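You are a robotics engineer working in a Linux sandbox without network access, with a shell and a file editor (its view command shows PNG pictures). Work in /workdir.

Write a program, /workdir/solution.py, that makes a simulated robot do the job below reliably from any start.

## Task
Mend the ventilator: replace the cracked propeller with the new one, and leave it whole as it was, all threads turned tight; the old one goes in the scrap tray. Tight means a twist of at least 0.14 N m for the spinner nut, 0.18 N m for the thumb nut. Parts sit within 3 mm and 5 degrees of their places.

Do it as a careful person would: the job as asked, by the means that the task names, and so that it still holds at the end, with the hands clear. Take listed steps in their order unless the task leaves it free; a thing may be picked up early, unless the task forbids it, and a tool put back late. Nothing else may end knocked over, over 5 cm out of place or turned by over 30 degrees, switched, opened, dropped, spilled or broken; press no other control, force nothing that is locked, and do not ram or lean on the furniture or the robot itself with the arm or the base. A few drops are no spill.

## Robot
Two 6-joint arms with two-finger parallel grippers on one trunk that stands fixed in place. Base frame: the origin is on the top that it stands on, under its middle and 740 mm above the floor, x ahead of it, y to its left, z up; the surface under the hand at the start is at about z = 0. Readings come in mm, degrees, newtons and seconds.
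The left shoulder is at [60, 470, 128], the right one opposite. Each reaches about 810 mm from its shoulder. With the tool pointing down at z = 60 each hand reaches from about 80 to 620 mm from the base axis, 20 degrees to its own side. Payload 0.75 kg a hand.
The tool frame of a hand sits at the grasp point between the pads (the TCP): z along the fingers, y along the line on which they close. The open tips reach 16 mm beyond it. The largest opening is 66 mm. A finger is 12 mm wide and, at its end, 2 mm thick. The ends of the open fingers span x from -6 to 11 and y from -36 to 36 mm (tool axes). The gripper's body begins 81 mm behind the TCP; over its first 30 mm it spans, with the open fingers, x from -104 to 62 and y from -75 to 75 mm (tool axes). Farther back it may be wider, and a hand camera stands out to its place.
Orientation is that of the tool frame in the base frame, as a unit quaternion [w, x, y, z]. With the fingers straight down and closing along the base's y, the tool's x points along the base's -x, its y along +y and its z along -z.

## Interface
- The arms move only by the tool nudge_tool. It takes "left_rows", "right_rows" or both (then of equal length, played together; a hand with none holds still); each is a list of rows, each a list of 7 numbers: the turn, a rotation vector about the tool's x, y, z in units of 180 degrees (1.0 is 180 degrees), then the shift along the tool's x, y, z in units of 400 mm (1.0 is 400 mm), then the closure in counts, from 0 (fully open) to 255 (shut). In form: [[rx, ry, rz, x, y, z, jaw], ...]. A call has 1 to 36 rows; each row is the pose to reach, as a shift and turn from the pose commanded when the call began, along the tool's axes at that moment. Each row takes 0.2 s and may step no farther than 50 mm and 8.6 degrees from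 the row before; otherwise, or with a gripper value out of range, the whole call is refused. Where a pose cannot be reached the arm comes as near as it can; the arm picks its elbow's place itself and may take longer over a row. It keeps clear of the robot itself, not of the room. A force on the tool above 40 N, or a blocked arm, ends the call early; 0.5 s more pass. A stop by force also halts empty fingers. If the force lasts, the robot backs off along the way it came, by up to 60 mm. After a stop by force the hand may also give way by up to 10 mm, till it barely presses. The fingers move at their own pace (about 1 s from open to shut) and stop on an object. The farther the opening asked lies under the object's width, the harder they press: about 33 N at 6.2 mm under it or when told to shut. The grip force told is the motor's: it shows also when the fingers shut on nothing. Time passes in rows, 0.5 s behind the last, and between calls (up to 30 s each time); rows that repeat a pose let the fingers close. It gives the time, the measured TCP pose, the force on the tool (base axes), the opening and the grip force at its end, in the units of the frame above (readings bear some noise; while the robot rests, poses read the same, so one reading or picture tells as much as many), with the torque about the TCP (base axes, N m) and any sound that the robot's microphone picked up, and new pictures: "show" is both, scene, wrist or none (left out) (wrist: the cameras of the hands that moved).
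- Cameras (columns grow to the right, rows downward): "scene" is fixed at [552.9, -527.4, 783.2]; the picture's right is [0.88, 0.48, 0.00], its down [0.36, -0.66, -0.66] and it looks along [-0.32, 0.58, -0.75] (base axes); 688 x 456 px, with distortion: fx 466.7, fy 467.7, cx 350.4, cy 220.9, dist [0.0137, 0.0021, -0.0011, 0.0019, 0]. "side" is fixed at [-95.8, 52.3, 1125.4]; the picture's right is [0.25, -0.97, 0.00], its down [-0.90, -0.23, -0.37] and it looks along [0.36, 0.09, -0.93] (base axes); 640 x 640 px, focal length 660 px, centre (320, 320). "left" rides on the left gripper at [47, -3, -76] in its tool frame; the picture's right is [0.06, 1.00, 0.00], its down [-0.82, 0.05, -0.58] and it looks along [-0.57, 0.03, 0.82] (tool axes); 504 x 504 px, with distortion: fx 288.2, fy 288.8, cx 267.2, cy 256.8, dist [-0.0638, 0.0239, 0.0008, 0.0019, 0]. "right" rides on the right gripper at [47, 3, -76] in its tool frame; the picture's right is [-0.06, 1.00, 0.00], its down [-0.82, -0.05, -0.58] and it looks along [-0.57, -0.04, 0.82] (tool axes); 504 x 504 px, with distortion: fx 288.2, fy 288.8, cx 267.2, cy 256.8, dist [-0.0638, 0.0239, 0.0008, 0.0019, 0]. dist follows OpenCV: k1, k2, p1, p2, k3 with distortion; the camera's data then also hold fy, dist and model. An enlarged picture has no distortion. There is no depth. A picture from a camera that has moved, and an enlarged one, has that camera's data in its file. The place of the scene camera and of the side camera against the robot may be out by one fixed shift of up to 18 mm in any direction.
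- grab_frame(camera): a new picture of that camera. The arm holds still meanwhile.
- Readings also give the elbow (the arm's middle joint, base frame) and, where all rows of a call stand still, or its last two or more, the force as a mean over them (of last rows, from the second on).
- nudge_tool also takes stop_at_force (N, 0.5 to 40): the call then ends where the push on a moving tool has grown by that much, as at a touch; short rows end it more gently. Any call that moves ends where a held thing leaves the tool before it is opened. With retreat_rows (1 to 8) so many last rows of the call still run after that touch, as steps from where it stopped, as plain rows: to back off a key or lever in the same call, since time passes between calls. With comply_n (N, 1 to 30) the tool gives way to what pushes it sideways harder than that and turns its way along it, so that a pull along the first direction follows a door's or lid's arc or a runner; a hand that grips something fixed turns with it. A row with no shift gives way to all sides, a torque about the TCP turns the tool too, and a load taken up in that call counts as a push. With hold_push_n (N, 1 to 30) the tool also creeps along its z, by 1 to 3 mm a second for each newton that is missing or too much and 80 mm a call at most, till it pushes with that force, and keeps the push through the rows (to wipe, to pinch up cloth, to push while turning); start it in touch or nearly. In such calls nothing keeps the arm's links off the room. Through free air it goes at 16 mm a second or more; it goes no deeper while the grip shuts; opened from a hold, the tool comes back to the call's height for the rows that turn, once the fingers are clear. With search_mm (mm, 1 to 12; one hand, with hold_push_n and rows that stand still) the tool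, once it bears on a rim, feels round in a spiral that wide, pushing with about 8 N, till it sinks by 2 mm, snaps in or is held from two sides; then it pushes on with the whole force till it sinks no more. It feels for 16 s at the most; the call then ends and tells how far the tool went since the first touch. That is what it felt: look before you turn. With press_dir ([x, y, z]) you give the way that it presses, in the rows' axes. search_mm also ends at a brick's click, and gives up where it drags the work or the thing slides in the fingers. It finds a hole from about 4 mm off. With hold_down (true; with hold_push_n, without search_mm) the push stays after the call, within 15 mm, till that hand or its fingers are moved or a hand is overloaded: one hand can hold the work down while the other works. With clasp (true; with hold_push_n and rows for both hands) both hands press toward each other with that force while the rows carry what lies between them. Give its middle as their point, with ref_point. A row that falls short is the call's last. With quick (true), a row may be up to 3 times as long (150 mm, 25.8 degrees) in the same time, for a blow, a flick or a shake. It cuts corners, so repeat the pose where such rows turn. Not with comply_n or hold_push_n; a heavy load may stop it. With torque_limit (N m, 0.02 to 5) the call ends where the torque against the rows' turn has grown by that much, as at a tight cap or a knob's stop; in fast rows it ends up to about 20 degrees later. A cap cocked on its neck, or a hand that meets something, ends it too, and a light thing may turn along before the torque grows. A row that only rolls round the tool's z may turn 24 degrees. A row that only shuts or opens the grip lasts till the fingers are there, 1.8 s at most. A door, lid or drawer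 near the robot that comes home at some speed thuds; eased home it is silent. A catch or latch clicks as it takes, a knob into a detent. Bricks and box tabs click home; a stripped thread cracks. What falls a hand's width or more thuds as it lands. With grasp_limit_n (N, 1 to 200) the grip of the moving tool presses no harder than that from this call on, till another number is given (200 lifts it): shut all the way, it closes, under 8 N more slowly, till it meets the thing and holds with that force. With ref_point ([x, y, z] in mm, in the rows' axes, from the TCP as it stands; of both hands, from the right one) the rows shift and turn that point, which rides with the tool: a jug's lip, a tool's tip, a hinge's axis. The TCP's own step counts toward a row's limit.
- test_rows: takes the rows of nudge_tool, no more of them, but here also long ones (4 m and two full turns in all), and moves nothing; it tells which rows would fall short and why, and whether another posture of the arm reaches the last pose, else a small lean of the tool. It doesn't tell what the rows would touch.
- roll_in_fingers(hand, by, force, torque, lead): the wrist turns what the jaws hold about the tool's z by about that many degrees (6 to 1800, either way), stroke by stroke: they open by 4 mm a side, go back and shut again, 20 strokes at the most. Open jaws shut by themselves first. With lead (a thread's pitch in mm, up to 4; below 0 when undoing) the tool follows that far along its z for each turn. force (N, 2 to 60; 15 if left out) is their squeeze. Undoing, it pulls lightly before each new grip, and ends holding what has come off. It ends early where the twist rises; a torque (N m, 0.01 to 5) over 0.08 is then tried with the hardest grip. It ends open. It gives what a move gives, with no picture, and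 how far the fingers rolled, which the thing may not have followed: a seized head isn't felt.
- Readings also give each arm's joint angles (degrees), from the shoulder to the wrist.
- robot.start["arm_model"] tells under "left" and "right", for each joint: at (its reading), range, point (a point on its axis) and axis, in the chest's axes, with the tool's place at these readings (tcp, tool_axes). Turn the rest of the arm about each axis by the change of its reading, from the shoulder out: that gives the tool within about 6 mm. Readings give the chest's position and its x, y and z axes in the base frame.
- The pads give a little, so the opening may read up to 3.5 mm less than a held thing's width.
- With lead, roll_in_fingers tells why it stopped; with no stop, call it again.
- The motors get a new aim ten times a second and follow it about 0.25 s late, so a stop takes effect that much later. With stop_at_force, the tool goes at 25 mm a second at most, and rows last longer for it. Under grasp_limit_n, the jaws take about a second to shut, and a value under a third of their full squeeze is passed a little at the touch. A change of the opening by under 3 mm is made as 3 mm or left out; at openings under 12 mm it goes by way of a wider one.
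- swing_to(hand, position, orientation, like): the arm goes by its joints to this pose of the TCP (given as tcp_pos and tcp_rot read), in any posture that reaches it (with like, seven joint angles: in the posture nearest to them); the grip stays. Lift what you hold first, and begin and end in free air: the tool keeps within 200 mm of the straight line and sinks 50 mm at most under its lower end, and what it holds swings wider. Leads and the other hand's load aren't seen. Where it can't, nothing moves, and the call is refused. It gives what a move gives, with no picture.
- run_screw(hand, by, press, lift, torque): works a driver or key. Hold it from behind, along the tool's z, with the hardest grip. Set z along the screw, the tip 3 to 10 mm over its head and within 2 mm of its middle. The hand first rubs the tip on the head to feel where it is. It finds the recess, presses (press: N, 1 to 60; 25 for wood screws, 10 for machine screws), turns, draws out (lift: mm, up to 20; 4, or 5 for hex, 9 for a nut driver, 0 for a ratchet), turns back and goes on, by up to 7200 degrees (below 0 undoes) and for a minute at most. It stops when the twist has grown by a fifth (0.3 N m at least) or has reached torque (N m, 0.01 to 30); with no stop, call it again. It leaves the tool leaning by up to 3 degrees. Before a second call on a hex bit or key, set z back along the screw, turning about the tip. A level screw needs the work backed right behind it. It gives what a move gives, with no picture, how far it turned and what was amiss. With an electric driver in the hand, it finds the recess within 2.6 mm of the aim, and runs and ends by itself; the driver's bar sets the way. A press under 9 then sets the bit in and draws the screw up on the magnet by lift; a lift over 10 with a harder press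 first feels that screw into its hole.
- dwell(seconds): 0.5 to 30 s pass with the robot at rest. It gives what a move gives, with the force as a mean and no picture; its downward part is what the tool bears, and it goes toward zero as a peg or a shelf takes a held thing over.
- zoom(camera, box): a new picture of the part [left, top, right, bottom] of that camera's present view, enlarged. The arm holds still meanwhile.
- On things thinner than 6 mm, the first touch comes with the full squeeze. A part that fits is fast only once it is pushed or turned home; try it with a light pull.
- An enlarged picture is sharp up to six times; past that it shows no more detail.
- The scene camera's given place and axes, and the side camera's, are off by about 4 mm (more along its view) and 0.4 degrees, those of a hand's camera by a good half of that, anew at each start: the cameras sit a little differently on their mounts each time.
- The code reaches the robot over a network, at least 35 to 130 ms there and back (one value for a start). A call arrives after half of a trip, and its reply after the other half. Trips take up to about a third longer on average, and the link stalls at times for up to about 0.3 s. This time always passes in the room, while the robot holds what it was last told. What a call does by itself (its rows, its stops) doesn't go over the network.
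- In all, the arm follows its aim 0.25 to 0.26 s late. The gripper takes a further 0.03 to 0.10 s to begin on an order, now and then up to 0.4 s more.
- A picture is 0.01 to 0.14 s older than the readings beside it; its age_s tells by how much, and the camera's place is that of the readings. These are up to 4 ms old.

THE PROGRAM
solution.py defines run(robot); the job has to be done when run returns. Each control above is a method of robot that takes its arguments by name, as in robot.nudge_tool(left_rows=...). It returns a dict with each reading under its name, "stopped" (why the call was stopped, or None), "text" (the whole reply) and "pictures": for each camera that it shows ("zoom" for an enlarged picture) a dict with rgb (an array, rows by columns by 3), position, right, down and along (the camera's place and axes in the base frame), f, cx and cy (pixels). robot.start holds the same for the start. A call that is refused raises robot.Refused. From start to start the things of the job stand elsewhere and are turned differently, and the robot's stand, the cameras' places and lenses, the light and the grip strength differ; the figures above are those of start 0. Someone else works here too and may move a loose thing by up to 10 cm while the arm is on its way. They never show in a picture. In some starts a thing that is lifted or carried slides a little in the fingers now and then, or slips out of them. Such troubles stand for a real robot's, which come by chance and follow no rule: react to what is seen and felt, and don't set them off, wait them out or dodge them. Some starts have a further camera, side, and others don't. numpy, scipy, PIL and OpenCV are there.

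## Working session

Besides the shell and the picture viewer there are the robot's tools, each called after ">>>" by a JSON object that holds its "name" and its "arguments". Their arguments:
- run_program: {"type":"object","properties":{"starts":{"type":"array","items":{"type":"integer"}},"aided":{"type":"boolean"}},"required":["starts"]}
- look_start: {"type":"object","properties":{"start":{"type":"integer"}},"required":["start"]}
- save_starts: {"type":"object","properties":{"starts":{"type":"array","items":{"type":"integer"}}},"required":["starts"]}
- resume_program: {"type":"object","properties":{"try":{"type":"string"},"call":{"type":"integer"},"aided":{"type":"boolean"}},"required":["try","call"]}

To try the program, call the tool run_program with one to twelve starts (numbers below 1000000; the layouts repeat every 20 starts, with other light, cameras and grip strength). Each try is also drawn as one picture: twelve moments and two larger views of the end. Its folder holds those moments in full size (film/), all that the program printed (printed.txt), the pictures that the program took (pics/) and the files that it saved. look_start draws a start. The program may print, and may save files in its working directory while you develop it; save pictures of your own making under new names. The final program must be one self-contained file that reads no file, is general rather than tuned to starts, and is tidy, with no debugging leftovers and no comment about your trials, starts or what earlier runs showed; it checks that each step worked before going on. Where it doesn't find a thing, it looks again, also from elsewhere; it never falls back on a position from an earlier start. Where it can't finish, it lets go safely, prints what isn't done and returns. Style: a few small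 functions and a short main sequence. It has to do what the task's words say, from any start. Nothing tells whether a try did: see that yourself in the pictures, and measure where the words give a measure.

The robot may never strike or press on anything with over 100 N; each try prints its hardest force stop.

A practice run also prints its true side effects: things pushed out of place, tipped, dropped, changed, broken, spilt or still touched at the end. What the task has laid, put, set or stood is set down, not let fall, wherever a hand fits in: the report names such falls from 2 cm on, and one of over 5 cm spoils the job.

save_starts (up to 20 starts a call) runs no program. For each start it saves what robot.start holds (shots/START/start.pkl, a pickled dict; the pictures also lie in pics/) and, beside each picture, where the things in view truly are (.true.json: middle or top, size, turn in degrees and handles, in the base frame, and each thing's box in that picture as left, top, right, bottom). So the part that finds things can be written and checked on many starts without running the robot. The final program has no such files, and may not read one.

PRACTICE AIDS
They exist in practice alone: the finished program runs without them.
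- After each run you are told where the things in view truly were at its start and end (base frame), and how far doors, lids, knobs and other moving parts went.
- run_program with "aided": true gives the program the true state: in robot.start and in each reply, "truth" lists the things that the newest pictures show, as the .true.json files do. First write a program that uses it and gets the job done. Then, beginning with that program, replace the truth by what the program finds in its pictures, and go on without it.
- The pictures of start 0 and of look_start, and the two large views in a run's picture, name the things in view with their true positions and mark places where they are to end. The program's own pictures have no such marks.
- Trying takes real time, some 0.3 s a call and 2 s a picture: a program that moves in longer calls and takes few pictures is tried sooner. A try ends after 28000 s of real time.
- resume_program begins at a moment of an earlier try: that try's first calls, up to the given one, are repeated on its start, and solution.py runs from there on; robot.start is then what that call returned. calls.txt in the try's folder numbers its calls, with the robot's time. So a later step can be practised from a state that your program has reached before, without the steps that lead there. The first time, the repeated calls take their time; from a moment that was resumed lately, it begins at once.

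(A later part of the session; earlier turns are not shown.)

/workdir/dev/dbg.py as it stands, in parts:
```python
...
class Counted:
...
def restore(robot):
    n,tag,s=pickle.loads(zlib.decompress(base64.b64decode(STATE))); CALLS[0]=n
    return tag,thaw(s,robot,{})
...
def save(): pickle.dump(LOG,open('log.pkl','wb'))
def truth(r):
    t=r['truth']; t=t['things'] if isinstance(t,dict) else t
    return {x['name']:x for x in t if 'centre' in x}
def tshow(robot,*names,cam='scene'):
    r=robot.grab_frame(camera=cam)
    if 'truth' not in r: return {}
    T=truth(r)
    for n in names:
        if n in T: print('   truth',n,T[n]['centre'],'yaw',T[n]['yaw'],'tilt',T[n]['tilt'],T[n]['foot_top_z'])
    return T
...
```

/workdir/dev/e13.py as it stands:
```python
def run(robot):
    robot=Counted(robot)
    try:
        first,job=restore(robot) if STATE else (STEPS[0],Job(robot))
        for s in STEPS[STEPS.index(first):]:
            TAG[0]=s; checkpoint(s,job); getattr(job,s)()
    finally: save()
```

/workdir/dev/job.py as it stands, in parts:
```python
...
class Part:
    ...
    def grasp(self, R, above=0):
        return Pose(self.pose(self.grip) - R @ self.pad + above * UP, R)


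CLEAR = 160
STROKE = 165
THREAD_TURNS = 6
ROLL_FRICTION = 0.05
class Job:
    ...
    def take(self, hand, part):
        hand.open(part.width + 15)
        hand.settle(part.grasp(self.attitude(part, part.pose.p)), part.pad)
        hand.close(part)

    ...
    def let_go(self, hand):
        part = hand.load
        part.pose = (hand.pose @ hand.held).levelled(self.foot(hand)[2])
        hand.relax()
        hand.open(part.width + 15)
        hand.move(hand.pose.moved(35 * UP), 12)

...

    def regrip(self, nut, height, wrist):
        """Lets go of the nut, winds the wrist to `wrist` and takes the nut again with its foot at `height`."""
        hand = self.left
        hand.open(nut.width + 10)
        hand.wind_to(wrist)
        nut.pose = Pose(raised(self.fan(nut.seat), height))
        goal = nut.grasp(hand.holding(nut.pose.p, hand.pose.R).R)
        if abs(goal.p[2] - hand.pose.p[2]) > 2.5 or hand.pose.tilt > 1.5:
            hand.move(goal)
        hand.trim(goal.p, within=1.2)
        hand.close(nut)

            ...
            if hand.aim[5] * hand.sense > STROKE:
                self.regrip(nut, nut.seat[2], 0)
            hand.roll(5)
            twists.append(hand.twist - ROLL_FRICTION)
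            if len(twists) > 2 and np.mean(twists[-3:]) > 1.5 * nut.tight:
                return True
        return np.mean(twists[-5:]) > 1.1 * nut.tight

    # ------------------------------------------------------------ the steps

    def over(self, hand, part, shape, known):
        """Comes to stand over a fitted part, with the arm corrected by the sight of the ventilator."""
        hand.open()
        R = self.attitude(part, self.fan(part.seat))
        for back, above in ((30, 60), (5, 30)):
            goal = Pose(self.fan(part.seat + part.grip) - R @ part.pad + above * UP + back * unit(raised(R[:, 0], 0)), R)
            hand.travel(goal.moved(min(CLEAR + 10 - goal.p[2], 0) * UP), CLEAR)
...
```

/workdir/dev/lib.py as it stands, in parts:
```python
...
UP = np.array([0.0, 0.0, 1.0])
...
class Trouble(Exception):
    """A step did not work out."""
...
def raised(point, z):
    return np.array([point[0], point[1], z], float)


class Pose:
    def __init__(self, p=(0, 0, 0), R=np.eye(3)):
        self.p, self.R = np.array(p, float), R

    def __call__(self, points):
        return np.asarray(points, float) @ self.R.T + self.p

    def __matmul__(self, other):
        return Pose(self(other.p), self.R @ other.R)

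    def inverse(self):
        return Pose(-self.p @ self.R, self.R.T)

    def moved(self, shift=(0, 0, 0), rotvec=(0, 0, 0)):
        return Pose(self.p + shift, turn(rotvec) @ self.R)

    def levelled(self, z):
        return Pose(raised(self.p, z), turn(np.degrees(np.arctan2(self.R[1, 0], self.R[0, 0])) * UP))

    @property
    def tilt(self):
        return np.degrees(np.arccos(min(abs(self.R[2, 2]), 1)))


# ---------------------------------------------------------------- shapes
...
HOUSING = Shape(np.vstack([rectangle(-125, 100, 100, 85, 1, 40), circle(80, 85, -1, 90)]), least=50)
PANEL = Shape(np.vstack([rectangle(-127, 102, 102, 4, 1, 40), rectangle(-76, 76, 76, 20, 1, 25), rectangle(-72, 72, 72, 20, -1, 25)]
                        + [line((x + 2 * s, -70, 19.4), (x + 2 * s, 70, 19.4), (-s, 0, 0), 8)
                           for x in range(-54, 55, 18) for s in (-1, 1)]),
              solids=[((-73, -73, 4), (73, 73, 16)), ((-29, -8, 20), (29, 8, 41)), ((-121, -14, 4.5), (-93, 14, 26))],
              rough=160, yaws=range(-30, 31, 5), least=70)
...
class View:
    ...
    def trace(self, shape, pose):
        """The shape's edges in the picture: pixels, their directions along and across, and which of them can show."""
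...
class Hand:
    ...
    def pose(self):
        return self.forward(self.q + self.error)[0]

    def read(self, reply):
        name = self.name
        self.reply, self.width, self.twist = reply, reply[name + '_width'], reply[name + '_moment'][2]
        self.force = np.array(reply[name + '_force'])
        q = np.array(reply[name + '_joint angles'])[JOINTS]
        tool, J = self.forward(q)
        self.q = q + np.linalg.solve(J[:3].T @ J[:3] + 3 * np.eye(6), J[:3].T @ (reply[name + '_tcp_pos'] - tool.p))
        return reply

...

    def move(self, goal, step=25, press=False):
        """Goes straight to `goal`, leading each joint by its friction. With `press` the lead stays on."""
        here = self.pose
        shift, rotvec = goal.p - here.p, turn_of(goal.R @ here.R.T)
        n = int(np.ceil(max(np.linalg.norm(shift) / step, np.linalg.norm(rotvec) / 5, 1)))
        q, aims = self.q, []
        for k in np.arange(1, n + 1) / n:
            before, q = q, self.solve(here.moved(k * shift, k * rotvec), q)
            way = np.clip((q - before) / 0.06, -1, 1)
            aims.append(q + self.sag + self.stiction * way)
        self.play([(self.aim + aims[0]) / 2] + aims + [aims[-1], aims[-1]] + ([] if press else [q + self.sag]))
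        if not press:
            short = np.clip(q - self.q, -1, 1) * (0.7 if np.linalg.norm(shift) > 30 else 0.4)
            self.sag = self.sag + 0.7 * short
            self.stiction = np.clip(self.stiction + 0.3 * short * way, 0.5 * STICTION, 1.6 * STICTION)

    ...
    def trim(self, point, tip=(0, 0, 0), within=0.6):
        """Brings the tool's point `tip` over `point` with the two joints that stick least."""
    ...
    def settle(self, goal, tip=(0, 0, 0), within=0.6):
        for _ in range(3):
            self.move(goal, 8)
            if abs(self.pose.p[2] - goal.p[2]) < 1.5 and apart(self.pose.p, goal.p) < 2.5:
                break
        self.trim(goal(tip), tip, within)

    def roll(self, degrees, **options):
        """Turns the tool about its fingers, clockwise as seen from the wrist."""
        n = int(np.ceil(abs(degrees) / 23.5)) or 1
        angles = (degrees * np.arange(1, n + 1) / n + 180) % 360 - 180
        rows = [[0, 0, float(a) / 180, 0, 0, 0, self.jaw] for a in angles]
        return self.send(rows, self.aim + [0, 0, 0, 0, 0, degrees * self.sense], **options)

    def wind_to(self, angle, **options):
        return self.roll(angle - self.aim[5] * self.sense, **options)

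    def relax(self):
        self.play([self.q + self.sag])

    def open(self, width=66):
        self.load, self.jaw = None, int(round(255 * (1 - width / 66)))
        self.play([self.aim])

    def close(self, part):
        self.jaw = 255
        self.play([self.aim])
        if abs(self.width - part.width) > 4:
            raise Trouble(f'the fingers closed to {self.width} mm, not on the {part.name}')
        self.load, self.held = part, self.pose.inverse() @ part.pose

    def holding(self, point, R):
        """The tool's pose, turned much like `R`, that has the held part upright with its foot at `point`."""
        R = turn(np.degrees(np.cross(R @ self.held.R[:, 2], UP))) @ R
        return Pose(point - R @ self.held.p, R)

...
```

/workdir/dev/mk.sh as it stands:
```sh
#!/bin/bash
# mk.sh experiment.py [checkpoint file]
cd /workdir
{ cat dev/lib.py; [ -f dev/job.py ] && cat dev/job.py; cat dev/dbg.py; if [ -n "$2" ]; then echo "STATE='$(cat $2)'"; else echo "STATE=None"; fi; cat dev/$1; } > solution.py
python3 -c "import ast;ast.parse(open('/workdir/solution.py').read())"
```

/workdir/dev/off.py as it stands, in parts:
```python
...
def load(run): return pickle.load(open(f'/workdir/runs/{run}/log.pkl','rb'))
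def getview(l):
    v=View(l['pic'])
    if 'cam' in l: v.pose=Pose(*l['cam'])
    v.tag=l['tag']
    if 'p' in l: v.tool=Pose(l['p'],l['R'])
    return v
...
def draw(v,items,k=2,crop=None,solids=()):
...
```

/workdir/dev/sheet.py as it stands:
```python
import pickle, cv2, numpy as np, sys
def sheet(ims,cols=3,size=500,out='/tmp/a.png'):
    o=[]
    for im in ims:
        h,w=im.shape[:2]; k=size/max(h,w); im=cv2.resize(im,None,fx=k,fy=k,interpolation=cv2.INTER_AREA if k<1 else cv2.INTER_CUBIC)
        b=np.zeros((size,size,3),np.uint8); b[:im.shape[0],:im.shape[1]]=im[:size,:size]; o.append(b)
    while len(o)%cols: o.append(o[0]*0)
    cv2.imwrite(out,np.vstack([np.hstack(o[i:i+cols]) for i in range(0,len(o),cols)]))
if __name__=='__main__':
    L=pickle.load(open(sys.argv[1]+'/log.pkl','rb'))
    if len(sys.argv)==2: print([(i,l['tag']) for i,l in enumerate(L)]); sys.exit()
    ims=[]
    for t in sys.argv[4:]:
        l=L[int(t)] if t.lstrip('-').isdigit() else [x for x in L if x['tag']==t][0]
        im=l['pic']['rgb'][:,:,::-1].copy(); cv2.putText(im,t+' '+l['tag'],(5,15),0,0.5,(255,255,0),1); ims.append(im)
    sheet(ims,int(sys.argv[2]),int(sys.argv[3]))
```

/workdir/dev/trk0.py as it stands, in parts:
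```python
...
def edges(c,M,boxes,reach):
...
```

```bash
cd /workdir && cat runs/019_start0/printed.txt | cut -c1-200 | head -150
```

```text
  l move t=398.8 c229 to [298.91 282.87 200.  ] miss [0.3  2.64 1.93] rot [-0.22 -0.17 -0.02] F [-2.2  0.5 -2.9] w 65.8 
   find #0 SPINNER [328.63 282.49  -0.  ] rot [  -0.     -0.   -141.35] moved [-0.29 -0.38 -0.  ] hits 54 1.00 truth [331.0, 278.0] foot 0.0 tilt 0 yaw -156.0
  l move t=401.4 c231 to [328.63 282.49  90.5 ] miss [-2.02  1.21 -1.89] rot [ 0.16  0.34 -0.26] F [-3.8  1.6 -3. ] w 65.8 
   find #1 SPINNER [329.49 282.75   0.  ] rot [  -0.     -0.   -141.35] moved [0.86 0.26 0.  ] hits 54 1.00 truth [331.0, 278.0] foot 0.0 tilt 0 yaw -156.0
  l move t=403.3 c233 to [329.49 282.75  50.5 ] miss [-0.09 -0.95 -1.39] rot [ 0.09  0.21 -0.25] F [-0.1  1.2 -0.8] w 65.8 
   find #2 SPINNER [329.67 283.07  -0.  ] rot [   0.     -0.   -141.35] moved [ 0.18  0.32 -0.  ] hits 54 1.00 truth [331.0, 278.0] foot 0.0 tilt 0 yaw -156.0
  l move t=406.5 c236 to [329.67 283.07  20.5 ] miss [ 0.93 -1.82 -1.29] rot [ 0.05  0.13 -0.22] F [-1.1  0.9 -1. ] w 44.9 
  l trim c238 miss [ 0.03 -0.27 -0.66]
  l close spinner nut w 29.0 g 32.9 held [-0.02  0.35 20.1 ]
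  l move t=412.0 c240 to [329.92 282.61  50.1 ] miss [ 0.73 -0.64 -1.48] rot [0.   0.33 0.19] F [ 1.5 -0.8 -1.3] w 29.0 
   fit #3 SPINNER [330.62 282.02  28.18] rot [  -0.4     0.14 -141.16] moved [ 0.34 -0.41 -0.34] hits 47 0.84 truth [332.0, 277.0] foot 28.0 tilt 0 yaw -156.0
  l move t=414.3 c242 to [330.65 281.96 138.44] miss [ 0.16  0.92 -1.59] rot [ 0.12  0.11 -0.04] F [ 0.7 -1.8 -0.7] w 29.0 
  l move t=417.3 c243 to [320.56 105.04 138.44] miss [-0.87 -0.98  2.78] rot [-0.02 -0.66  0.14] F [-2.7  2.4 -1.2] w 29.0 
  l move t=418.9 c244 to [320.56 105.04 118.44] miss [-0.89  0.08  0.67] rot [ 0.25 -0.   -0.03] F [-3.6  4.9 -2.9] w 29.0 
   fit #4 SPINNER [319.65 105.26  98.92] rot [   0.11    0.31 -141.1 ] moved [-0.1  -0.01  0.25] hits 52 0.93 truth [319.0, 100.0] foot 99.0 tilt 0 yaw -156.0
  l move t=420.8 c246 to [320.66 105.05 108.19] miss [ 0.63 -1.55 -0.7 ] rot [ 0.09 -0.    0.  ] F [ 1.  -2.1  0.7] w 29.0 
  l trim c252 miss [ 0.19 -0.45  1.05]
  l move t=429.7 c253 to [320.66 105.05  93.69] miss [ 0.04 -0.07  3.6 ] rot [ 0.07  0.21 -0.  ] F [-0.3 -0.3 16.3] w 29.0 PRESS
CHECKPOINT inserted call 253
   truth spinner nut [320.0, 100.0, 90.0] yaw -157.0 tilt 0 [78.0, 103.0]
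  l move t=431.9 c256 to [320.6  104.97  96.38] miss [ 0.42 -0.12  0.88] rot [-0.   -0.12 -0.03] F [-3.5  4.2  8.5] w 29.0 PRESS
  l roll 220 t=435.4 q6 -164.6 a-q -0.40 Mz 0.04 p [321.78 104.71  96.29] F [ 1.5 -4.2  9.5] w 28.9 
turns 0.6094444337168259
   truth spinner nut [320.0, 100.0, 90.0] yaw -17.0 tilt 0 [77.0, 102.0]
  l move t=441.6 c261 to [320.64 105.1   97.24] miss [-0.01  1.3  -6.26] rot [0.71 0.25 0.23] F [-1.9  1.8 -3.1] w 39.9 
  l trim c262 miss [ 0.71  0.36 -5.7 ]
  l close spinner nut w 30.2 g 33.0 held [-0.08  0.36 14.79]
  l roll 330 t=449.2 q6 -164.3 a-q -0.70 Mz 0.03 p [321.93 104.19  90.54] F [ 3.2 -6.6  0.5] w 29.2 
turns 1.5222221628539752
   truth spinner nut [320.0, 100.0, 88.0] yaw 20.0 tilt 0 [76.0, 101.0]
  l move t=455.4 c268 to [320.64 105.1   96.1 ] miss [ 0.44 -0.3  -2.22] rot [ 0.24 -0.05  0.21] F [ 2.4 -3.5  0. ] w 40.3 
  l trim c268 miss [ 0.44 -0.3  -2.22]
  l close spinner nut w 30.8 g 32.8 held [-0.58  0.45 18.26]
  l roll 329 t=461.2 q6 -164.3 a-q -0.70 Mz -0.01 p [321.47 104.81  92.86] F [ 2.  -1.1 -2.6] w 30.8 
turns 2.4358332687952564
   truth spinner nut [320.0, 100.0, 87.0] yaw 51.0 tilt 0 [75.0, 100.0]
  l trim c273 miss [ 0.53 -0.09 -1.38]
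  l close spinner nut w 29.6 g 32.6 held [-0.33  0.63 19.21]
  l roll 330 t=473.5 q6 -164.6 a-q -0.40 Mz 0.06 p [321.37 105.26  92.84] F [-1.5  0.4 -6.1] w 29.6 
turns 3.3505554965972646
   truth spinner nut [320.0, 100.0, 86.0] yaw 81.0 tilt 0 [74.0, 99.0]
  l trim c278 miss [0.34 0.24 0.08]
  l close spinner nut w 29.5 g 33.1 held [-0.08  0.34 20.65]
  l roll 330 t=484.9 q6 -164.5 a-q -0.50 Mz 0.07 p [321.07 105.2   93.26] F [-0.7  1.7 -3. ] w 29.5 
turns 4.265555495852304
   truth spinner nut [320.0, 100.0, 85.0] yaw 112.0 tilt 0 [72.0, 98.0]
  l trim c283 miss [0.92 0.   1.48]
  l close spinner nut w 30.9 g 33.0 held [-0.57  0.47 21.96]
  l roll 330 t=496.4 q6 -164.2 a-q -0.80 Mz 0.05 p [321.47 104.99  93.25] F [ 1.3 -2.1 -2.3] w 30.9 
turns 5.179166576777531
   truth spinner nut [320.0, 100.0, 84.0] yaw 143.0 tilt 0 [71.0, 96.0]
  l trim c288 miss [-0.15  0.62  2.23]
  l close spinner nut w 30.6 g 32.8 held [ 0.66  0.46 22.93]
   >> stopped in row 15 (left hand): the torque grew by the amount asked; the commanded pose is now the measured one
  l roll 330 t=507.5 q6 -134.7 a-q 0.00 Mz -0.15 p [320.58 105.36  93.04] F [ 1.6 -2.   0.6] w 30.6 stopped in row 15 (left hand): the torque grew by the amount asked; the commanded pose is now the me
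turns 6.010833263108469
   truth spinner nut [320.0, 100.0, 83.0] yaw -156.0 tilt 0 [70.0, 95.0]
   > stopped in row 15 (left hand): the torque grew by the amount asked; the commanded pose is now the measured one
CHECKPOINT stopped call 291
  l roll 4 t=508.3 q6 -137.1 a-q -1.60 Mz 0.16 p [320.58 105.36  93.04] F [ 1.  -2.9  2.7] w 30.6 
  l roll 4 t=509.1 q6 -140.8 a-q -1.90 Mz 0.21 p [320.58 105.37  92.95] F [ 0.7 -3.5  3. ] w 30.6 
  l roll 4 t=509.9 q6 -144.6 a-q -2.10 Mz 0.25 p [320.65 105.49  92.94] F [ 0.2 -3.2  2.8] w 30.6 
  l roll 4 t=510.7 q6 -149.0 a-q -1.70 Mz 0.25 p [320.68 105.51  92.94] F [ 1.  -2.7  2.1] w 30.6 
  l roll 4 t=511.4 q6 -152.4 a-q -2.30 Mz 0.31 p [320.66 105.58  92.94] F [ 0.6 -2.   1.3] w 30.6 
  l roll 4 t=512.2 q6 -155.9 a-q -2.80 Mz 0.53 p [320.73 105.63  92.93] F [-0.3 -2.2  1.7] w 30.7 
  l roll 4 t=513.0 q6 -159.8 a-q -2.90 Mz 0.46 p [320.82 105.73  92.93] F [ 0.1 -2.   0.8] w 30.8 
  l roll 4 t=513.7 q6 -164.3 a-q -2.40 Mz 0.44 p [320.82 105.73  92.93] F [-2.   1.6  0.8] w 30.9 
  l move t=518.4 c302 to [320.64 105.1   90.5 ] miss [0.91 1.05 1.95] rot [ 0.07 -0.05  0.57] F [-2.2  4.6 -1.7] w 39.8 
  l trim c303 miss [ 1.12 -0.25  3.76]
  l close spinner nut w 30.2 g 32.8 held [ 0.99 -0.55 24.46]
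  l roll 4 t=521.3 q6 -0.4 a-q -2.61 Mz 0.35 p [321.35 104.67  94.47] F [-2.7  4.2  0.2] w 30.2 
  l roll 4 t=522.1 q6 -3.8 a-q -3.21 Mz 0.5 p [321.27 104.76  94.57] F [-2.9  5.1  0.4] w 30.0 
  l roll 4 t=522.8 q6 -8.4 a-q -2.61 Mz 0.3 p [321.44 104.49  94.57] F [ 0.5 -1.1  0. ] w 29.8 
  l roll 4 t=523.6 q6 -12.0 a-q -3.01 Mz 0.54 p [320.9  104.65  94.87] F [-3.2  6.  -0.6] w 29.8 
  l roll 4 t=524.4 q6 -15.5 a-q -3.51 Mz 0.67 p [320.9  104.65  94.86] F [-1.5  0.4  1.2] w 30.2 
  l roll 4 t=525.1 q6 -19.5 a-q -3.51 Mz 0.68 p [320.78 105.08  94.77] F [-0.4  2.2  2. ] w 30.6 
  l roll 4 t=525.9 q6 -23.2 a-q -3.81 Mz 0.68 p [320.88 106.08  94.87] F [-2.2  4.1  3. ] w 30.8 
  l roll 4 t=526.7 q6 -28.0 a-q -3.01 Mz 0.49 p [320.76 107.19  94.7 ] F [-4.3  8.3  1.7] w 30.8 
  l roll 4 t=527.5 q6 -32.7 a-q -2.31 Mz 0.36 p [321.18 108.41  94.54] F [-4.4  9.3  5.9] w 30.2 
  l roll 4 t=528.2 q6 -36.6 a-q -2.41 Mz 0.41 p [321.78 109.49  94.92] F [-4.   9.4  2.5] w 29.6 
  l roll 4 t=529.0 q6 -41.6 a-q -1.41 Mz 0.17 p [322.05 109.1   94.91] F [0.2 3.1 6.7] w 29.6 
  l roll 4 t=529.9 q6 -44.8 a-q -2.21 Mz 0.27 p [321.58 108.09  94.84] F [-0.4  3.1  2.3] w 29.6 
  l roll 4 t=530.7 q6 -48.3 a-q -2.71 Mz 0.45 p [321.67 107.38  94.91] F [-0.8  2.3  5. ] w 29.6 
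  l roll 4 t=531.5 q6 -51.0 a-q -4.01 Mz 0.85 p [321.68 107.08  94.91] F [-2.5  4.8  0.3] w 29.8 
  l roll 4 t=532.4 q6 -56.4 a-q -2.61 Mz 0.38 p [322.57 108.29  94.96] F [0.5 3.3 7.4] w 29.9 
  l roll 4 t=533.2 q6 -59.8 a-q -3.21 Mz 0.57 p [322.79 108.98  94.91] F [-2.5  6.5  6.9] w 29.8 
  l roll 4 t=534.0 q6 -65.5 a-q -1.51 Mz 0.12 p [323.97 110.06  94.83] F [0.4 6.  2.8] w 29.1 
  l roll 4 t=534.7 q6 -68.3 a-q -2.71 Mz 0.45 p [324.92 110.52  95.06] F [1.  6.1 4.9] w 28.7 
  l roll 4 t=535.5 q6 -71.8 a-q -3.21 Mz 0.63 p [325.53 111.02  94.9 ] F [0.8 5.9 3.4] w 28.5 
  l roll 4 t=536.4 q6 -76.2 a-q -2.81 Mz 0.45 p [326.84 111.32  94.8 ] F [0.3 7.9 0.7] w 27.4 
  l roll 4 t=537.2 q6 -81.5 a-q -1.51 Mz 0.15 p [328.33 111.89  95.01] F [3.4 6.8 0.1] w 26.3 
  l roll 4 t=538.0 q6 -84.8 a-q -2.21 Mz 0.38 p [329.29 111.9   94.93] F [ 4.9  5.6 -0.3] w 25.9 
   truth spinner nut [320.0, 100.0, 83.0] yaw -173.0 tilt 0 [70.0, 95.0]
  l roll -4 t=538.8 q6 -84.0 a-q 0.99 Mz -0.34 p [329.29 111.99  94.92] F [1.3 8.4 1.7] w 25.9 
  l roll -4 t=539.6 q6 -80.1 a-q 1.09 Mz -0.37 p [328.71 112.4   95.03] F [2.1 9.8 3.7] w 25.7 
  l roll -4 t=540.4 q6 -76.1 a-q 1.09 Mz -0.39 p [328.2  112.93  95.03] F [ 1.7 10.7  2.6] w 25.7 
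  l roll -4 t=541.2 q6 -71.7 a-q 0.69 Mz -0.35 p [327.53 113.53  94.85] F [-0.5 11.6  9.1] w 25.7 
  l roll -4 t=542.0 q6 -67.9 a-q 0.89 Mz -0.38 p [327.04 114.13  94.93] F [0.2 9.5 9.2] w 25.7 
  l roll -4 t=542.8 q6 -63.8 a-q 0.79 Mz -0.3 p [326.24 114.52  94.97] F [-0.5 10.9  7.9] w 25.7 
  l roll -4 t=543.7 q6 -59.0 a-q -0.01 Mz -0.17 p [325.65 114.84  94.98] F [-2.3 14.1  4.3] w 25.7 
  l roll -4 t=544.4 q6 -55.1 a-q 0.09 Mz -0.18 p [325.05 115.03  95.  ] F [-0.7 10.3 11.8] w 25.7 
  l roll -4 t=545.2 q6 -51.1 a-q 0.09 Mz -0.27 p [324.29 115.22  94.97] F [-4.  15.4 11.5] w 25.7 
  l roll -4 t=546.0 q6 -47.2 a-q 0.19 Mz -0.24 p [323.48 115.63  94.97] F [-5.8 17.5  7.9] w 25.6 
  l roll -4 t=546.8 q6 -43.1 a-q 0.09 Mz -0.2 p [322.7  115.62  95.25] F [-6.6 17.   8.2] w 25.6 
  l roll -4 t=547.6 q6 -39.4 a-q 0.39 Mz -0.24 p [322.27 115.83  95.36] F [-7.4 17.2 11.2] w 25.6 
  l roll -4 t=548.4 q6 -35.5 a-q 0.49 Mz -0.24 p [321.4  116.02  95.24] F [-10.2  20.4  11.8] w 25.5 
  l roll -4 t=549.1 q6 -31.1 a-q 0.09 Mz -0.22 p [320.43 115.91  95.15] F [-9.8 19.3  9.1] w 25.5 
  l roll -4 t=549.9 q6 -27.2 a-q 0.19 Mz -0.16 p [319.81 115.66  95.24] F [-7.6 17.9 11. ] w 25.5 
  l roll -4 t=550.7 q6 -23.3 a-q 0.29 Mz -0.15 p [318.99 115.64  95.12] F [-11.5  20.3  10. ] w 25.5 
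  l roll -4 t=551.4 q6 -19.3 a-q 0.29 Mz -0.13 p [318.39 115.33  95.19] F [-13.7  22.5   7.5] w 25.5 
  l roll -4 t=552.3 q6 -14.8 a-q -0.21 Mz -0.08 p [317.71 115.14  95.3 ] F [-10.6  19.1   8.1] w 25.5 
  l roll -4 t=553.1 q6 -10.8 a-q -0.21 Mz -0.08 p [316.81 114.75  95.12] F [-9.8 16.7 12.6] w 25.4 
  l roll -4 t=553.9 q6 -6.6 a-q -0.41 Mz -0.09 p [315.95 114.52  95.09] F [-10.1  15.8  13.5] w 25.5 
  l roll -4 t=554.7 q6 -2.6 a-q -0.41 Mz -0.09 p [315.45 114.11  95.28] F [-10.6  16.3  10.7] w 25.5 
  l roll -4 t=555.5 q6 1.3 a-q -0.31 Mz -0.06 p [314.76 113.59  95.46] F [-14.7  22.1   4.7] w 25.5 
  l roll -4 t=556.2 q6 5.4 a-q -0.41 Mz -0.04 p [313.88 113.11  95.15] F [-12.6  15.7   4.9] w 25.4 
  l roll -4 t=557.0 q6 9.1 a-q -0.11 Mz -0.02 p [313.35 112.69  95.23] F [-12.3  15.6   8.3] w 25.4 
  l roll -4 t=557.8 q6 13.4 a-q -0.41 Mz -0.03 p [312.97 112.09  95.4 ] F [-11.8  15.6   6.2] w 25.4 
   truth spinner nut [320.0, 100.0, 83.0] yaw -78.0 tilt 0 [71.0, 96.0]
```

```bash
cd /workdir && python3 - <<'E'
s=open('dev/job.py').read()
a=s.index('    def regrip('); b=s.index('    # ------------------------------------------------------------ the steps')
s=s[:a]+'''    def regrip(self, nut, turns, wrist):
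        """Lets go of the nut, winds the wrist to `wrist` and takes the nut again, which stands `turns` off its seat."""
        hand = self.left
        hand.relax()
        hand.open(nut.width + 10)
        hand.wind_to(wrist)
        nut.pose = Pose(self.fan(nut.seat) + np.clip(turns, 0, THREAD_TURNS) * nut.pitch * UP)
        goal = nut.grasp(hand.holding(nut.pose.p, hand.pose.R).R)
        if abs(goal.p[2] - hand.pose.p[2]) > 2.5 or hand.pose.tilt > 1.5:
            hand.settle(goal, within=1.2)
        hand.trim(goal.p, within=1.2)
        hand.close(nut)

    def unscrew(self, nut):
        hand = self.left
        self.take(hand, nut)
        wrist, turns = hand.wrist, 0
        for _ in range(14):
            self.regrip(nut, turns, STROKE)
            hand.wind_to(-STROKE)
            turns += STROKE / 180
            if turns > THREAD_TURNS:
                before = hand.pose
                hand.move(before.moved(10 * UP), press=True)
                if hand.pose.p[2] - before.p[2] > 4.5:
                    hand.move(Pose(raised(before.p, CLEAR - 15), before.R), 8)
                    nut.fitted = False
                    hand.wind_to(wrist)
                    return
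        raise Trouble(f'the {nut.name} does not come off')

    def screw_on(self, nut):
        hand = self.left
        wrist, turns = hand.wrist, THREAD_TURNS
        nut.fitted = True
        hand.relax()
        hand.move(hand.pose.moved(-UP), press=True)
        for _ in range(12):
            before = hand.wrist
            stopped = hand.wind_to(STROKE, torque_limit=0.1)
            turns -= (hand.wrist - before) / 360
            if stopped and self.tighten(nut):
                self.let_go(hand)
                hand.wind_to(wrist)
                return
            self.regrip(nut, turns, -STROKE)
        raise Trouble(f'the {nut.name} does not tighten')

    def tighten(self, nut):
        """Turns on in small steps till the twist is well over the nut's due, or the fingers slip at no less than that."""
        hand, twists = self.left, []
        if hand.wrist > STROKE - 50:
            self.regrip(nut, 0, 0)
        for _ in range(12):
            hand.roll(4)
            twists.append(hand.twist - ROLL_FRICTION)
            if len(twists) > 1 and np.mean(twists[-2:]) > nut.tight + 0.15:
                return True
        return np.sort(twists)[-4:].mean() > nut.tight + 0.04

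'''+s[b:]
open('dev/job.py','w').write(s)
s=open('dev/lib.py').read()
s=s.replace("""    def read(self, reply):""","""    @property
    def wrist(self):
        return self.q[5] * self.sense

    def read(self, reply):""")
s=s.replace("def move(self, goal, step=25, press=False):","def move(self, goal, step=25, press=False, gain=0.4):")
s=s.replace("(0.7 if np.linalg.norm(shift) > 30 else 0.4)","(0.7 if np.linalg.norm(shift) > 30 else gain)")
s=s.replace("self.move(goal, 8)\n            if abs","self.move(goal, 8, gain=0.7)\n            if abs")
open('dev/lib.py','w').write(s)
E
dev/mk.sh e13.py runs/018_start0/ck_fit_spinner.txt
```

```text
(no output)
```

>>> {"name": "resume_program", "arguments": {"try": "018_start0", "call": 227, "aided": true}}

```text
start 0: the program ran to its end; ended at 682 s after 176 calls; force stops 0; side effects: none; picture: runs/020_start0/film.png
truly, at the start (base frame, mm): propeller middle [184.0, -102.0, 16.0], turned 41.0 degrees; louvre panel middle [307.0, 100.0, 105.0], turned -90.0 degrees; spinner nut middle [320.0, 100.0, 83.0], turned -90.0 degrees; thumb nut middle [213.0, 100.0, 100.0], turned -90.0 degrees; cracked propeller middle [321.0, 100.0, 54.0], turned -90.0 degrees; scrap tray top [420.0, -150.0, 4.0], turned -90.0 degrees; scrap tray middle [420.0, -150.0, 15.0], turned -90.0 degrees
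truly, at the end (base frame, mm): propeller middle [320.0, 102.0, 54.0], turned 7.0 degrees; louvre panel middle [307.0, 101.0, 105.0], turned -90.0 degrees; spinner nut middle [320.0, 100.0, 83.0], turned -158.0 degrees; thumb nut middle [213.0, 100.0, 100.0], turned -85.0 degrees; cracked propeller middle [423.0, -147.0, 20.0], turned -110.0 degrees; scrap tray top [420.0, -150.0, 4.0], turned -90.0 degrees; scrap tray middle [420.0, -150.0, 15.0], turned -90.0 degrees; fan leaflet middle [528.0, 476.0, 133.0], turned -94.0 degrees

  l roll 330 t=615.3 q6 -162.9 a-q -2.10 Mz 0.05 p [213.96 103.24 116.1 ] F [-1.2 -0.9 -0.8] w 25.4 
  l move t=622.1 c368 to [213.65 103.49 114.53] miss [-0.19  0.04 -0.88] rot [-0.11 -0.04 -0.15] F [ 0.1 -1.3 -1.1] w 35.4 
  l trim c368 miss [-0.19  0.04 -0.88]
  l trim c368 miss [-0.19  0.04 -0.88]
  l close thumb nut w 25.2 g 32.6 held [ 0.11  0.03 20.21]
  l roll 329 t=626.7 q6 -162.6 a-q -2.40 Mz 0.07 p [213.27 103.41 113.16] F [-2.8  3.3 -6.6] w 25.2 
  l trim c373 miss [ 0.69 -0.08  0.56]
  l close thumb nut w 25.4 g 32.7 held [-0.25  0.23 21.76]
  l roll 330 t=638.4 q6 -163.0 a-q -2.00 Mz 0.08 p [213.94 103.02 113.83] F [ 0.6 -2.2 -0.1] w 25.2 
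  l trim c378 miss [ 1.01 -0.28  1.66]
  l close thumb nut w 25.6 g 33.2 held [-0.62  0.08 22.64]
  l roll 330 t=649.9 q6 -162.9 a-q -2.10 Mz 0.04 p [214.16 102.69 113.85] F [-1.   2.8 -2.4] w 25.2 
  l move t=656.8 c384 to [213.65 103.49 111.79] miss [ 0.29 -1.02  1.25] rot [-0.21 -0.09 -0.06] F [ 0.4 -2.9 -1.2] w 35.2 
  l trim c384 miss [ 0.29 -1.02  1.25]
  l trim c384 miss [ 0.29 -1.02  1.25]
  l close thumb nut w 25.6 g 32.8 held [-1.22  0.02 22.24]
   >> stopped in row 15 (left hand): the torque grew by the amount asked; the commanded pose is now the measured one
  l roll 329 t=661.6 q6 -154.7 a-q 0.00 Mz -0.31 p [214.27 102.66 112.53] F [-0.4  1.1  0.6] w 25.2 stopped in row 15 (left hand): the torque grew by the amount asked; the commanded pose is now the measured one
  l trim c390 miss [0.75 0.23 1.02]
  l close thumb nut w 26.3 g 32.6 held [ 0.12  0.12 21.9 ]
  l roll 4 t=668.2 q6 -3.3 a-q -1.69 Mz 0.14 p [213.53 103.53 111.88] F [ 1.6 -2.5  2.3] w 25.9 
  l roll 4 t=668.9 q6 -7.4 a-q -1.59 Mz 0.07 p [213.52 103.83 111.79] F [ 0.5 -3.9  2.1] w 25.4 
  l roll 4 t=669.7 q6 -11.0 a-q -1.99 Mz 0.2 p [213.49 103.85 111.81] F [-0.5 -4.7  1.9] w 25.2 
  l roll 4 t=670.5 q6 -14.4 a-q -2.59 Mz 0.35 p [213.81 104.43 111.89] F [-1.4  0.3 -1.1] w 25.2 
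  l roll 4 t=671.2 q6 -18.2 a-q -2.79 Mz 0.38 p [213.8  104.61 111.88] F [-1.1 -0.5 -0.3] w 25.4 
  l roll 4 t=672.2 q6 -22.2 a-q -2.79 Mz 0.43 p [213.91 104.92 111.9 ] F [-1.2  0.2 -0.2] w 25.4 
  l move t=675.9 c400 to [213.99 106.18 146.78] miss [-0.7   3.29 -1.59] rot [0.22 0.19 0.03] F [-0.9  0.4 -2.4] w 40.4 
  l move t=678.9 c402 to [213.51 109.06 160.  ] miss [ 0.46  0.49 -1.01] rot [ 0.04  0.16 -0.14] F [ 0.2 -0.7 -1.1] w 40.4 
  l move t=682.1 c403 to [167.66 302.83 220.  ] miss [-3.5   1.99 -0.27] rot [-0.6  -0.3  -0.01] F [ 0.2 -0.9 -2.6] w 40.4
```

```bash
cd /workdir; cat runs/020_start0/printed.txt | cut -c1-200 | tail -n +45
```

```text
  l roll 4 t=503.2 q6 -1.3 a-q -2.70 Mz 0.29 p [321.23 104.84  91.75] F [-1.8  1.6 -0.2] w 30.9 
  l roll 4 t=503.9 q6 -5.4 a-q -2.60 Mz 0.3 p [321.22 104.83  91.76] F [ 1.3 -3.5  2.1] w 30.9 
  l roll 4 t=504.7 q6 -9.4 a-q -2.60 Mz 0.34 p [321.22 104.83  91.76] F [-1.5  1.6  0.1] w 30.9 
  l roll 4 t=505.5 q6 -13.2 a-q -2.80 Mz 0.33 p [321.22 104.51  91.84] F [ 1.7 -4.   2.9] w 30.9 
  l roll 4 t=506.2 q6 -17.6 a-q -2.40 Mz 0.35 p [321.03 104.76  91.87] F [-1.8  2.3  0. ] w 30.8 
  l roll 4 t=507.0 q6 -21.9 a-q -2.10 Mz 0.13 p [321.03 104.85  91.97] F [-2.5  2.3  0.6] w 30.4 
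  l roll 4 t=507.8 q6 -25.7 a-q -2.30 Mz 0.23 p [321.13 105.06  92.08] F [ 0.2 -1.9  1. ] w 29.9 
  l roll 4 t=508.5 q6 -29.0 a-q -3.00 Mz 0.36 p [321.12 105.06  92.07] F [-1.  -1.4 -0.2] w 29.6 
  l roll 4 t=509.3 q6 -32.2 a-q -3.80 Mz 0.57 p [321.11 104.84  92.05] F [ 1.6 -4.1  2.5] w 29.6 
  l move t=513.0 c299 to [321.02 104.94 127.39] miss [ 1.91 -1.14 -1.63] rot [ 0.67 -0.05  1.29] F [ 4.3 -5.7  0.2] w 44.7 
CHECKPOINT fit_panel call 300
  l move t=517.1 c302 to [321.92 103.49 160.  ] miss [-0.11 -0.09 -0.03] rot [0.07 0.02 0.52] F [ 0.4  0.4 -1.4] w 65.7 
  l move t=521.0 c303 to [ 26.01 198.66 200.  ] miss [-3.71 -3.37  1.43] rot [-0.81 -0.78  0.56] F [-0.8 -1.6  0.8] w 65.7 
   find #5 PANEL [ 54.2  198.81   0.1 ] rot [ 0.32 -0.09  0.67] moved [-1.81  0.15  0.1 ] hits 394 0.98 truth [43.0, 196.0] foot 0.0 tilt 0 yaw -90.0
  l error [ 0.05  0.01 -0.08 -2.31  0.6   0.05] thing [ 53.59 196.64   0.  ]
  l move t=524.0 c305 to [ 46.59 196.56 108.  ] miss [ 0.15  0.09 -0.06] rot [ 0.05 -0.21  0.45] F [-0.2  1.8 -2.4] w 65.7 
   find #6 PANEL [ 54.7  196.84   0.33] rot [-0.02 -0.03  0.87] moved [1.11 0.2  0.33] hits 297 0.95 truth [43.0, 196.0] foot 0.0 tilt 0 yaw -90.0
  l error [ 0.05  0.04 -0.04 -2.27  0.55  0.05] thing [ 54.52 196.94   0.  ]
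  l move t=526.3 c307 to [ 47.52 196.83  68.  ] miss [ 2.04 -2.75  0.49] rot [-0.07 -0.21  0.39] F [-0.3  1.  -2. ] w 65.7 
   find #7 PANEL [ 55.07 197.24  -0.05] rot [0.1  0.01 1.04] moved [ 0.55  0.3  -0.05] hits 229 0.93 truth [43.0, 196.0] foot 0.0 tilt 0 yaw -90.0
  l error [ 0.05  0.04 -0.05 -2.29  0.46  0.05] thing [ 55.12 196.73   0.  ]
  l move t=530.4 c310 to [ 48.12 196.61  38.  ] miss [-0.65 -0.49  0.86] rot [-0.33 -0.18  0.2 ] F [-1.3  0.1 -1.2] w 28.7 
  l trim c311 miss [-0.15 -0.49  0.86]
  l close louvre panel w 13.4 g 33.1 held [-6.85  0.56 38.87]
  l move t=534.7 c313 to [ 48.15 196.21  68.85] miss [-1.12 -1.17 -0.27] rot [-0.08 -0.15  0.38] F [ 0.8 -1.4 -1.2] w 13.4 
   fit #8 PANEL [ 54.62 194.96  29.84] rot [-0.26 -0.13  1.47] moved [ 0.52 -0.59  0.09] hits 114 0.81 truth [43.0, 194.0] foot 29.0 tilt 0 yaw -90.0
  l move t=537.0 c315 to [ 47.28 196.39 156.76] miss [-0.8  -0.69 -0.26] rot [-0.08 -0.05 -0.17] F [-0.4 -4.2  1.4] w 13.4 
  l move t=540.8 c316 to [313.13 105.09 156.76] miss [-1.71  5.6   2.15] rot [-0.03  0.84 -0.5 ] F [-0.5  0.4 -1.6] w 13.4 
   fit #9 PANEL NONE truth [305.0, 106.0] foot 117.0 tilt 1 yaw -90.0
  l move t=542.7 c318 to [313.13 105.09 146.76] miss [ 0.47  3.76 -1.78] rot [ 0.14  0.62 -0.06] F [-2.8  4.4 -4.1] w 13.4 
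  l move t=544.4 c319 to [313.13 105.09 146.76] miss [ 0.77 -0.33 -0.48] rot [-0.07  0.21 -0.06] F [ 1.2 -3.  -1.5] w 13.4 
  l trim c320 miss [ 0.01  0.15 -0.83]
  l move t=547.3 c321 to [313.13 105.09 132.26] miss [-0.91  0.48  0.68] rot [ 0.22 -0.17  0.01] F [ 1.4 -1.4  3.5] w 13.4 PRESS
  l move t=549.1 c322 to [313.13 105.09 119.76] miss [-0.32  0.72  5.35] rot [-0.72 -0.13 -0.12] F [ 2.1 -3.2 18.5] w 13.4 PRESS
  l move t=552.8 c325 to [312.57 105.74 159.21] miss [-0.73  0.42  1.7 ] rot [-0.25 -0.14  0.13] F [ 1.3 -1.4  0.4] w 28.3 
CHECKPOINT fit_thumb_nut call 325
  l move t=557.1 c327 to [224.37 285.27 200.  ] miss [-4.9   0.49 -0.19] rot [-0.58 -0.35 -0.34] F [-1.3 -1.1 -0.2] w 66.0 
   find #10 THUMB_NUT [249.33 284.73  -0.  ] rot [   0.     -0.   -127.88] moved [-5.04 -0.53 -0.  ] hits 66 1.00 truth [251.0, 281.0] foot 0.0 tilt 0 yaw -57.0
  l move t=559.8 c329 to [249.33 284.73  91.  ] miss [-1.79 -1.55  0.3 ] rot [-0.36  0.06 -0.18] F [ 1.4 -0.8 -1.1] w 66.0 
   find #11 THUMB_NUT [250.04 284.88   0.  ] rot [  -0.      0.   -127.88] moved [0.71 0.14 0.  ] hits 66 1.00 truth [251.0, 281.0] foot 0.0 tilt 0 yaw -57.0
  l move t=561.7 c331 to [250.04 284.88  51.  ] miss [-1.02 -0.76  0.87] rot [-0.39  0.04 -0.02] F [-2.   1.2 -1.7] w 66.0 
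   find #12 THUMB_NUT [250.59 285.6    0.  ] rot [   0.      0.   -127.88] moved [0.54 0.72 0.  ] hits 64 0.97 truth [251.0, 281.0] foot 0.0 tilt 0 yaw -57.0
  l move t=565.3 c334 to [250.59 285.6   21.  ] miss [-0.43 -0.21 -0.  ] rot [ 0.05 -0.01  0.41] F [ 1.9 -1.  -0.9] w 41.0 
  l trim c334 miss [-0.43 -0.21 -0.  ]
  l close thumb nut w 26.3 g 33.3 held [-1.45  0.35 20.91]
  l move t=568.2 c336 to [249.25 285.21  50.91] miss [-0.76  0.17  1.08] rot [-0.1  -0.08  0.09] F [ 0.3 -0.9 -0.3] w 26.3 
   fit #13 THUMB_NUT [248.78 285.3   32.53] rot [   0.03   -0.15 -127.79] moved [-1.07 -0.43  1.45] hits 63 0.93 truth [250.0, 281.0] foot 31.0 tilt 0 yaw -57.0
  l move t=570.5 c338 to [248.81 284.89 137.47] miss [-1.23  0.08  0.48] rot [ 0.09 -0.05 -0.03] F [-0.4  1.2 -3. ] w 26.3 
  l move t=573.5 c339 to [213.39 103.54 137.47] miss [ 3.9  -2.03 -2.41] rot [ 0.47 -0.29  0.12] F [-2.2  4.8 -3.3] w 26.3 
   fit #14 THUMB_NUT [217.68 101.68 115.49] rot [   0.58    0.37 -127.57] moved [ 0.03  0.05 -0.11] hits 48 0.71 truth [217.0, 98.0] foot 114.0 tilt 0 yaw -57.0
  l move t=575.4 c341 to [213.36 103.49 127.58] miss [ 2.73 -1.63  0.  ] rot [-0.04 -0.11 -0.33] F [ 1.3 -4.6  1.9] w 26.3 
  l move t=577.0 c342 to [213.36 103.49 127.58] miss [ 2.03 -0.21 -1.76] rot [ 0.18 -0.01  0.26] F [-0.3  0.  -1.6] w 26.3 
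  l move t=578.5 c343 to [213.36 103.49 127.58] miss [ 0.96  0.99 -1.76] rot [ 0.53  0.25 -0.03] F [ 0.2 -1.7 -0.8] w 26.3 
  l trim c349 miss [-0.31  1.35 -0.73]
  l move t=587.3 c350 to [213.36 103.49 113.08] miss [-0.5  -0.21  3.56] rot [-0.08  0.1   0.21] F [ 0.8 -0.4 15.5] w 26.3 PRESS
  l move t=589.5 c352 to [212.76 103.29 115.86] miss [0.   0.09 0.9 ] rot [0.02 0.01 0.  ] F [ 0.1  0.  10. ] w 26.3 PRESS
  l roll 231 t=593.2 q6 -163.0 a-q -2.00 Mz 0.05 p [214.41 102.5  115.97] F [ 0.9 -5.7  5.5] w 26.3 
  l trim c357 miss [ 0.33 -0.33  0.86]
  l close thumb nut w 26.1 g 32.7 held [-0.4   0.12 21.97]
  l roll 329 t=604.2 q6 -162.7 a-q -2.30 Mz 0.04 p [213.68 103.35 116.29] F [ 0.3 -3.7  0.5] w 26.1 
  l trim c362 miss [ 0.93 -0.15  1.4 ]
  l close thumb nut w 25.4 g 32.9 held [-0.43  0.17 22.6 ]
  l roll 330 t=615.3 q6 -162.9 a-q -2.10 Mz 0.05 p [213.96 103.24 116.1 ] F [-1.2 -0.9 -0.8] w 25.4 
  l move t=622.1 c368 to [213.65 103.49 114.53] miss [-0.19  0.04 -0.88] rot [-0.11 -0.04 -0.15] F [ 0.1 -1.3 -1.1] w 35.4 
  l trim c368 miss [-0.19  0.04 -0.88]
  l trim c368 miss [-0.19  0.04 -0.88]
  l close thumb nut w 25.2 g 32.6 held [ 0.11  0.03 20.21]
  l roll 329 t=626.7 q6 -162.6 a-q -2.40 Mz 0.07 p [213.27 103.41 113.16] F [-2.8  3.3 -6.6] w 25.2 
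  l trim c373 miss [ 0.69 -0.08  0.56]
  l close thumb nut w 25.4 g 32.7 held [-0.25  0.23 21.76]
  l roll 330 t=638.4 q6 -163.0 a-q -2.00 Mz 0.08 p [213.94 103.02 113.83] F [ 0.6 -2.2 -0.1] w 25.2 
  l trim c378 miss [ 1.01 -0.28  1.66]
  l close thumb nut w 25.6 g 33.2 held [-0.62  0.08 22.64]
  l roll 330 t=649.9 q6 -162.9 a-q -2.10 Mz 0.04 p [214.16 102.69 113.85] F [-1.   2.8 -2.4] w 25.2 
  l move t=656.8 c384 to [213.65 103.49 111.79] miss [ 0.29 -1.02  1.25] rot [-0.21 -0.09 -0.06] F [ 0.4 -2.9 -1.2] w 35.2 
  l trim c384 miss [ 0.29 -1.02  1.25]
  l trim c384 miss [ 0.29 -1.02  1.25]
  l close thumb nut w 25.6 g 32.8 held [-1.22  0.02 22.24]
   >> stopped in row 15 (left hand): the torque grew by the amount asked; the commanded pose is now the measured one
  l roll 329 t=661.6 q6 -154.7 a-q 0.00 Mz -0.31 p [214.27 102.66 112.53] F [-0.4  1.1  0.6] w 25.2 stopped in row 15 (left hand): the torque grew by the amount asked; the commanded pose is now the me
  l trim c390 miss [0.75 0.23 1.02]
  l close thumb nut w 26.3 g 32.6 held [ 0.12  0.12 21.9 ]
  l roll 4 t=668.2 q6 -3.3 a-q -1.69 Mz 0.14 p [213.53 103.53 111.88] F [ 1.6 -2.5  2.3] w 25.9 
  l roll 4 t=668.9 q6 -7.4 a-q -1.59 Mz 0.07 p [213.52 103.83 111.79] F [ 0.5 -3.9  2.1] w 25.4 
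  l roll 4 t=669.7 q6 -11.0 a-q -1.99 Mz 0.2 p [213.49 103.85 111.81] F [-0.5 -4.7  1.9] w 25.2 
  l roll 4 t=670.5 q6 -14.4 a-q -2.59 Mz 0.35 p [213.81 104.43 111.89] F [-1.4  0.3 -1.1] w 25.2 
  l roll 4 t=671.2 q6 -18.2 a-q -2.79 Mz 0.38 p [213.8  104.61 111.88] F [-1.1 -0.5 -0.3] w 25.4 
  l roll 4 t=672.2 q6 -22.2 a-q -2.79 Mz 0.43 p [213.91 104.92 111.9 ] F [-1.2  0.2 -0.2] w 25.4 
  l move t=675.9 c400 to [213.99 106.18 146.78] miss [-0.7   3.29 -1.59] rot [0.22 0.19 0.03] F [-0.9  0.4 -2.4] w 40.4 
  l move t=678.9 c402 to [213.51 109.06 160.  ] miss [ 0.46  0.49 -1.01] rot [ 0.04  0.16 -0.14] F [ 0.2 -0.7 -1.1] w 40.4 
  l move t=682.1 c403 to [167.66 302.83 220.  ] miss [-3.5   1.99 -0.27] rot [-0.6  -0.3  -0.01] F [ 0.2 -0.9 -2.6] w 40.4 
```

```bash
cd /workdir && cat > dev/e15.py <<'E'
def run(robot):
    robot=Counted(robot)
    try:
        first,job=restore(robot); h=job.left; nut=getattr(job,NUT)
        h.read(robot.start); h.aim=h.q+h.sag; h.jaw=0
        nut.pose=job.fan@Pose(nut.seat)
        job.over(h,nut,*((PANEL,job.fan@Pose(job.panel.seat)) if NUT=='thumb' else (HOUSING,job.fan))); job.take(h,nut)
        tshow(robot,nut.name); out=[]
        for k in range(24):
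            h.roll(-3); T=truth(robot.grab_frame(camera='left')); out.append((round(h.wrist),h.twist,T[nut.name]['yaw'],h.width))
        print(out); out=[]
        for k in range(34):
            h.roll(3); T=truth(robot.grab_frame(camera='left')); out.append((round(h.wrist),h.twist,T[nut.name]['yaw'],h.width))
        print(out)
    finally: save()
NUT='thumb'
E
dev/mk.sh e15.py runs/020_start0/ck_fit_thumb_nut.txt; tail -2 runs/020_start0/calls.txt
cat > /tmp/v.py <<'E'
exec(open('/workdir/dev/off.py').read())
L=load('020_start0')
ims=[]
for i in (7,8,9,13,14):
    l=L[i]; v=getview(l); n,st,r=l['fits'][-1]; P=Pose(*(r or st)); S=globals()[n]
    uv,al,ac,sh=v.trace(S,P)
    ims.append(draw(v,[(S.edges[sh],P)],k=2))
sheet(ims,3,640)
E
python3 /tmp/v.py
```

```text
402 678.9 s nudge_tool
403 682.1 s nudge_tool
```

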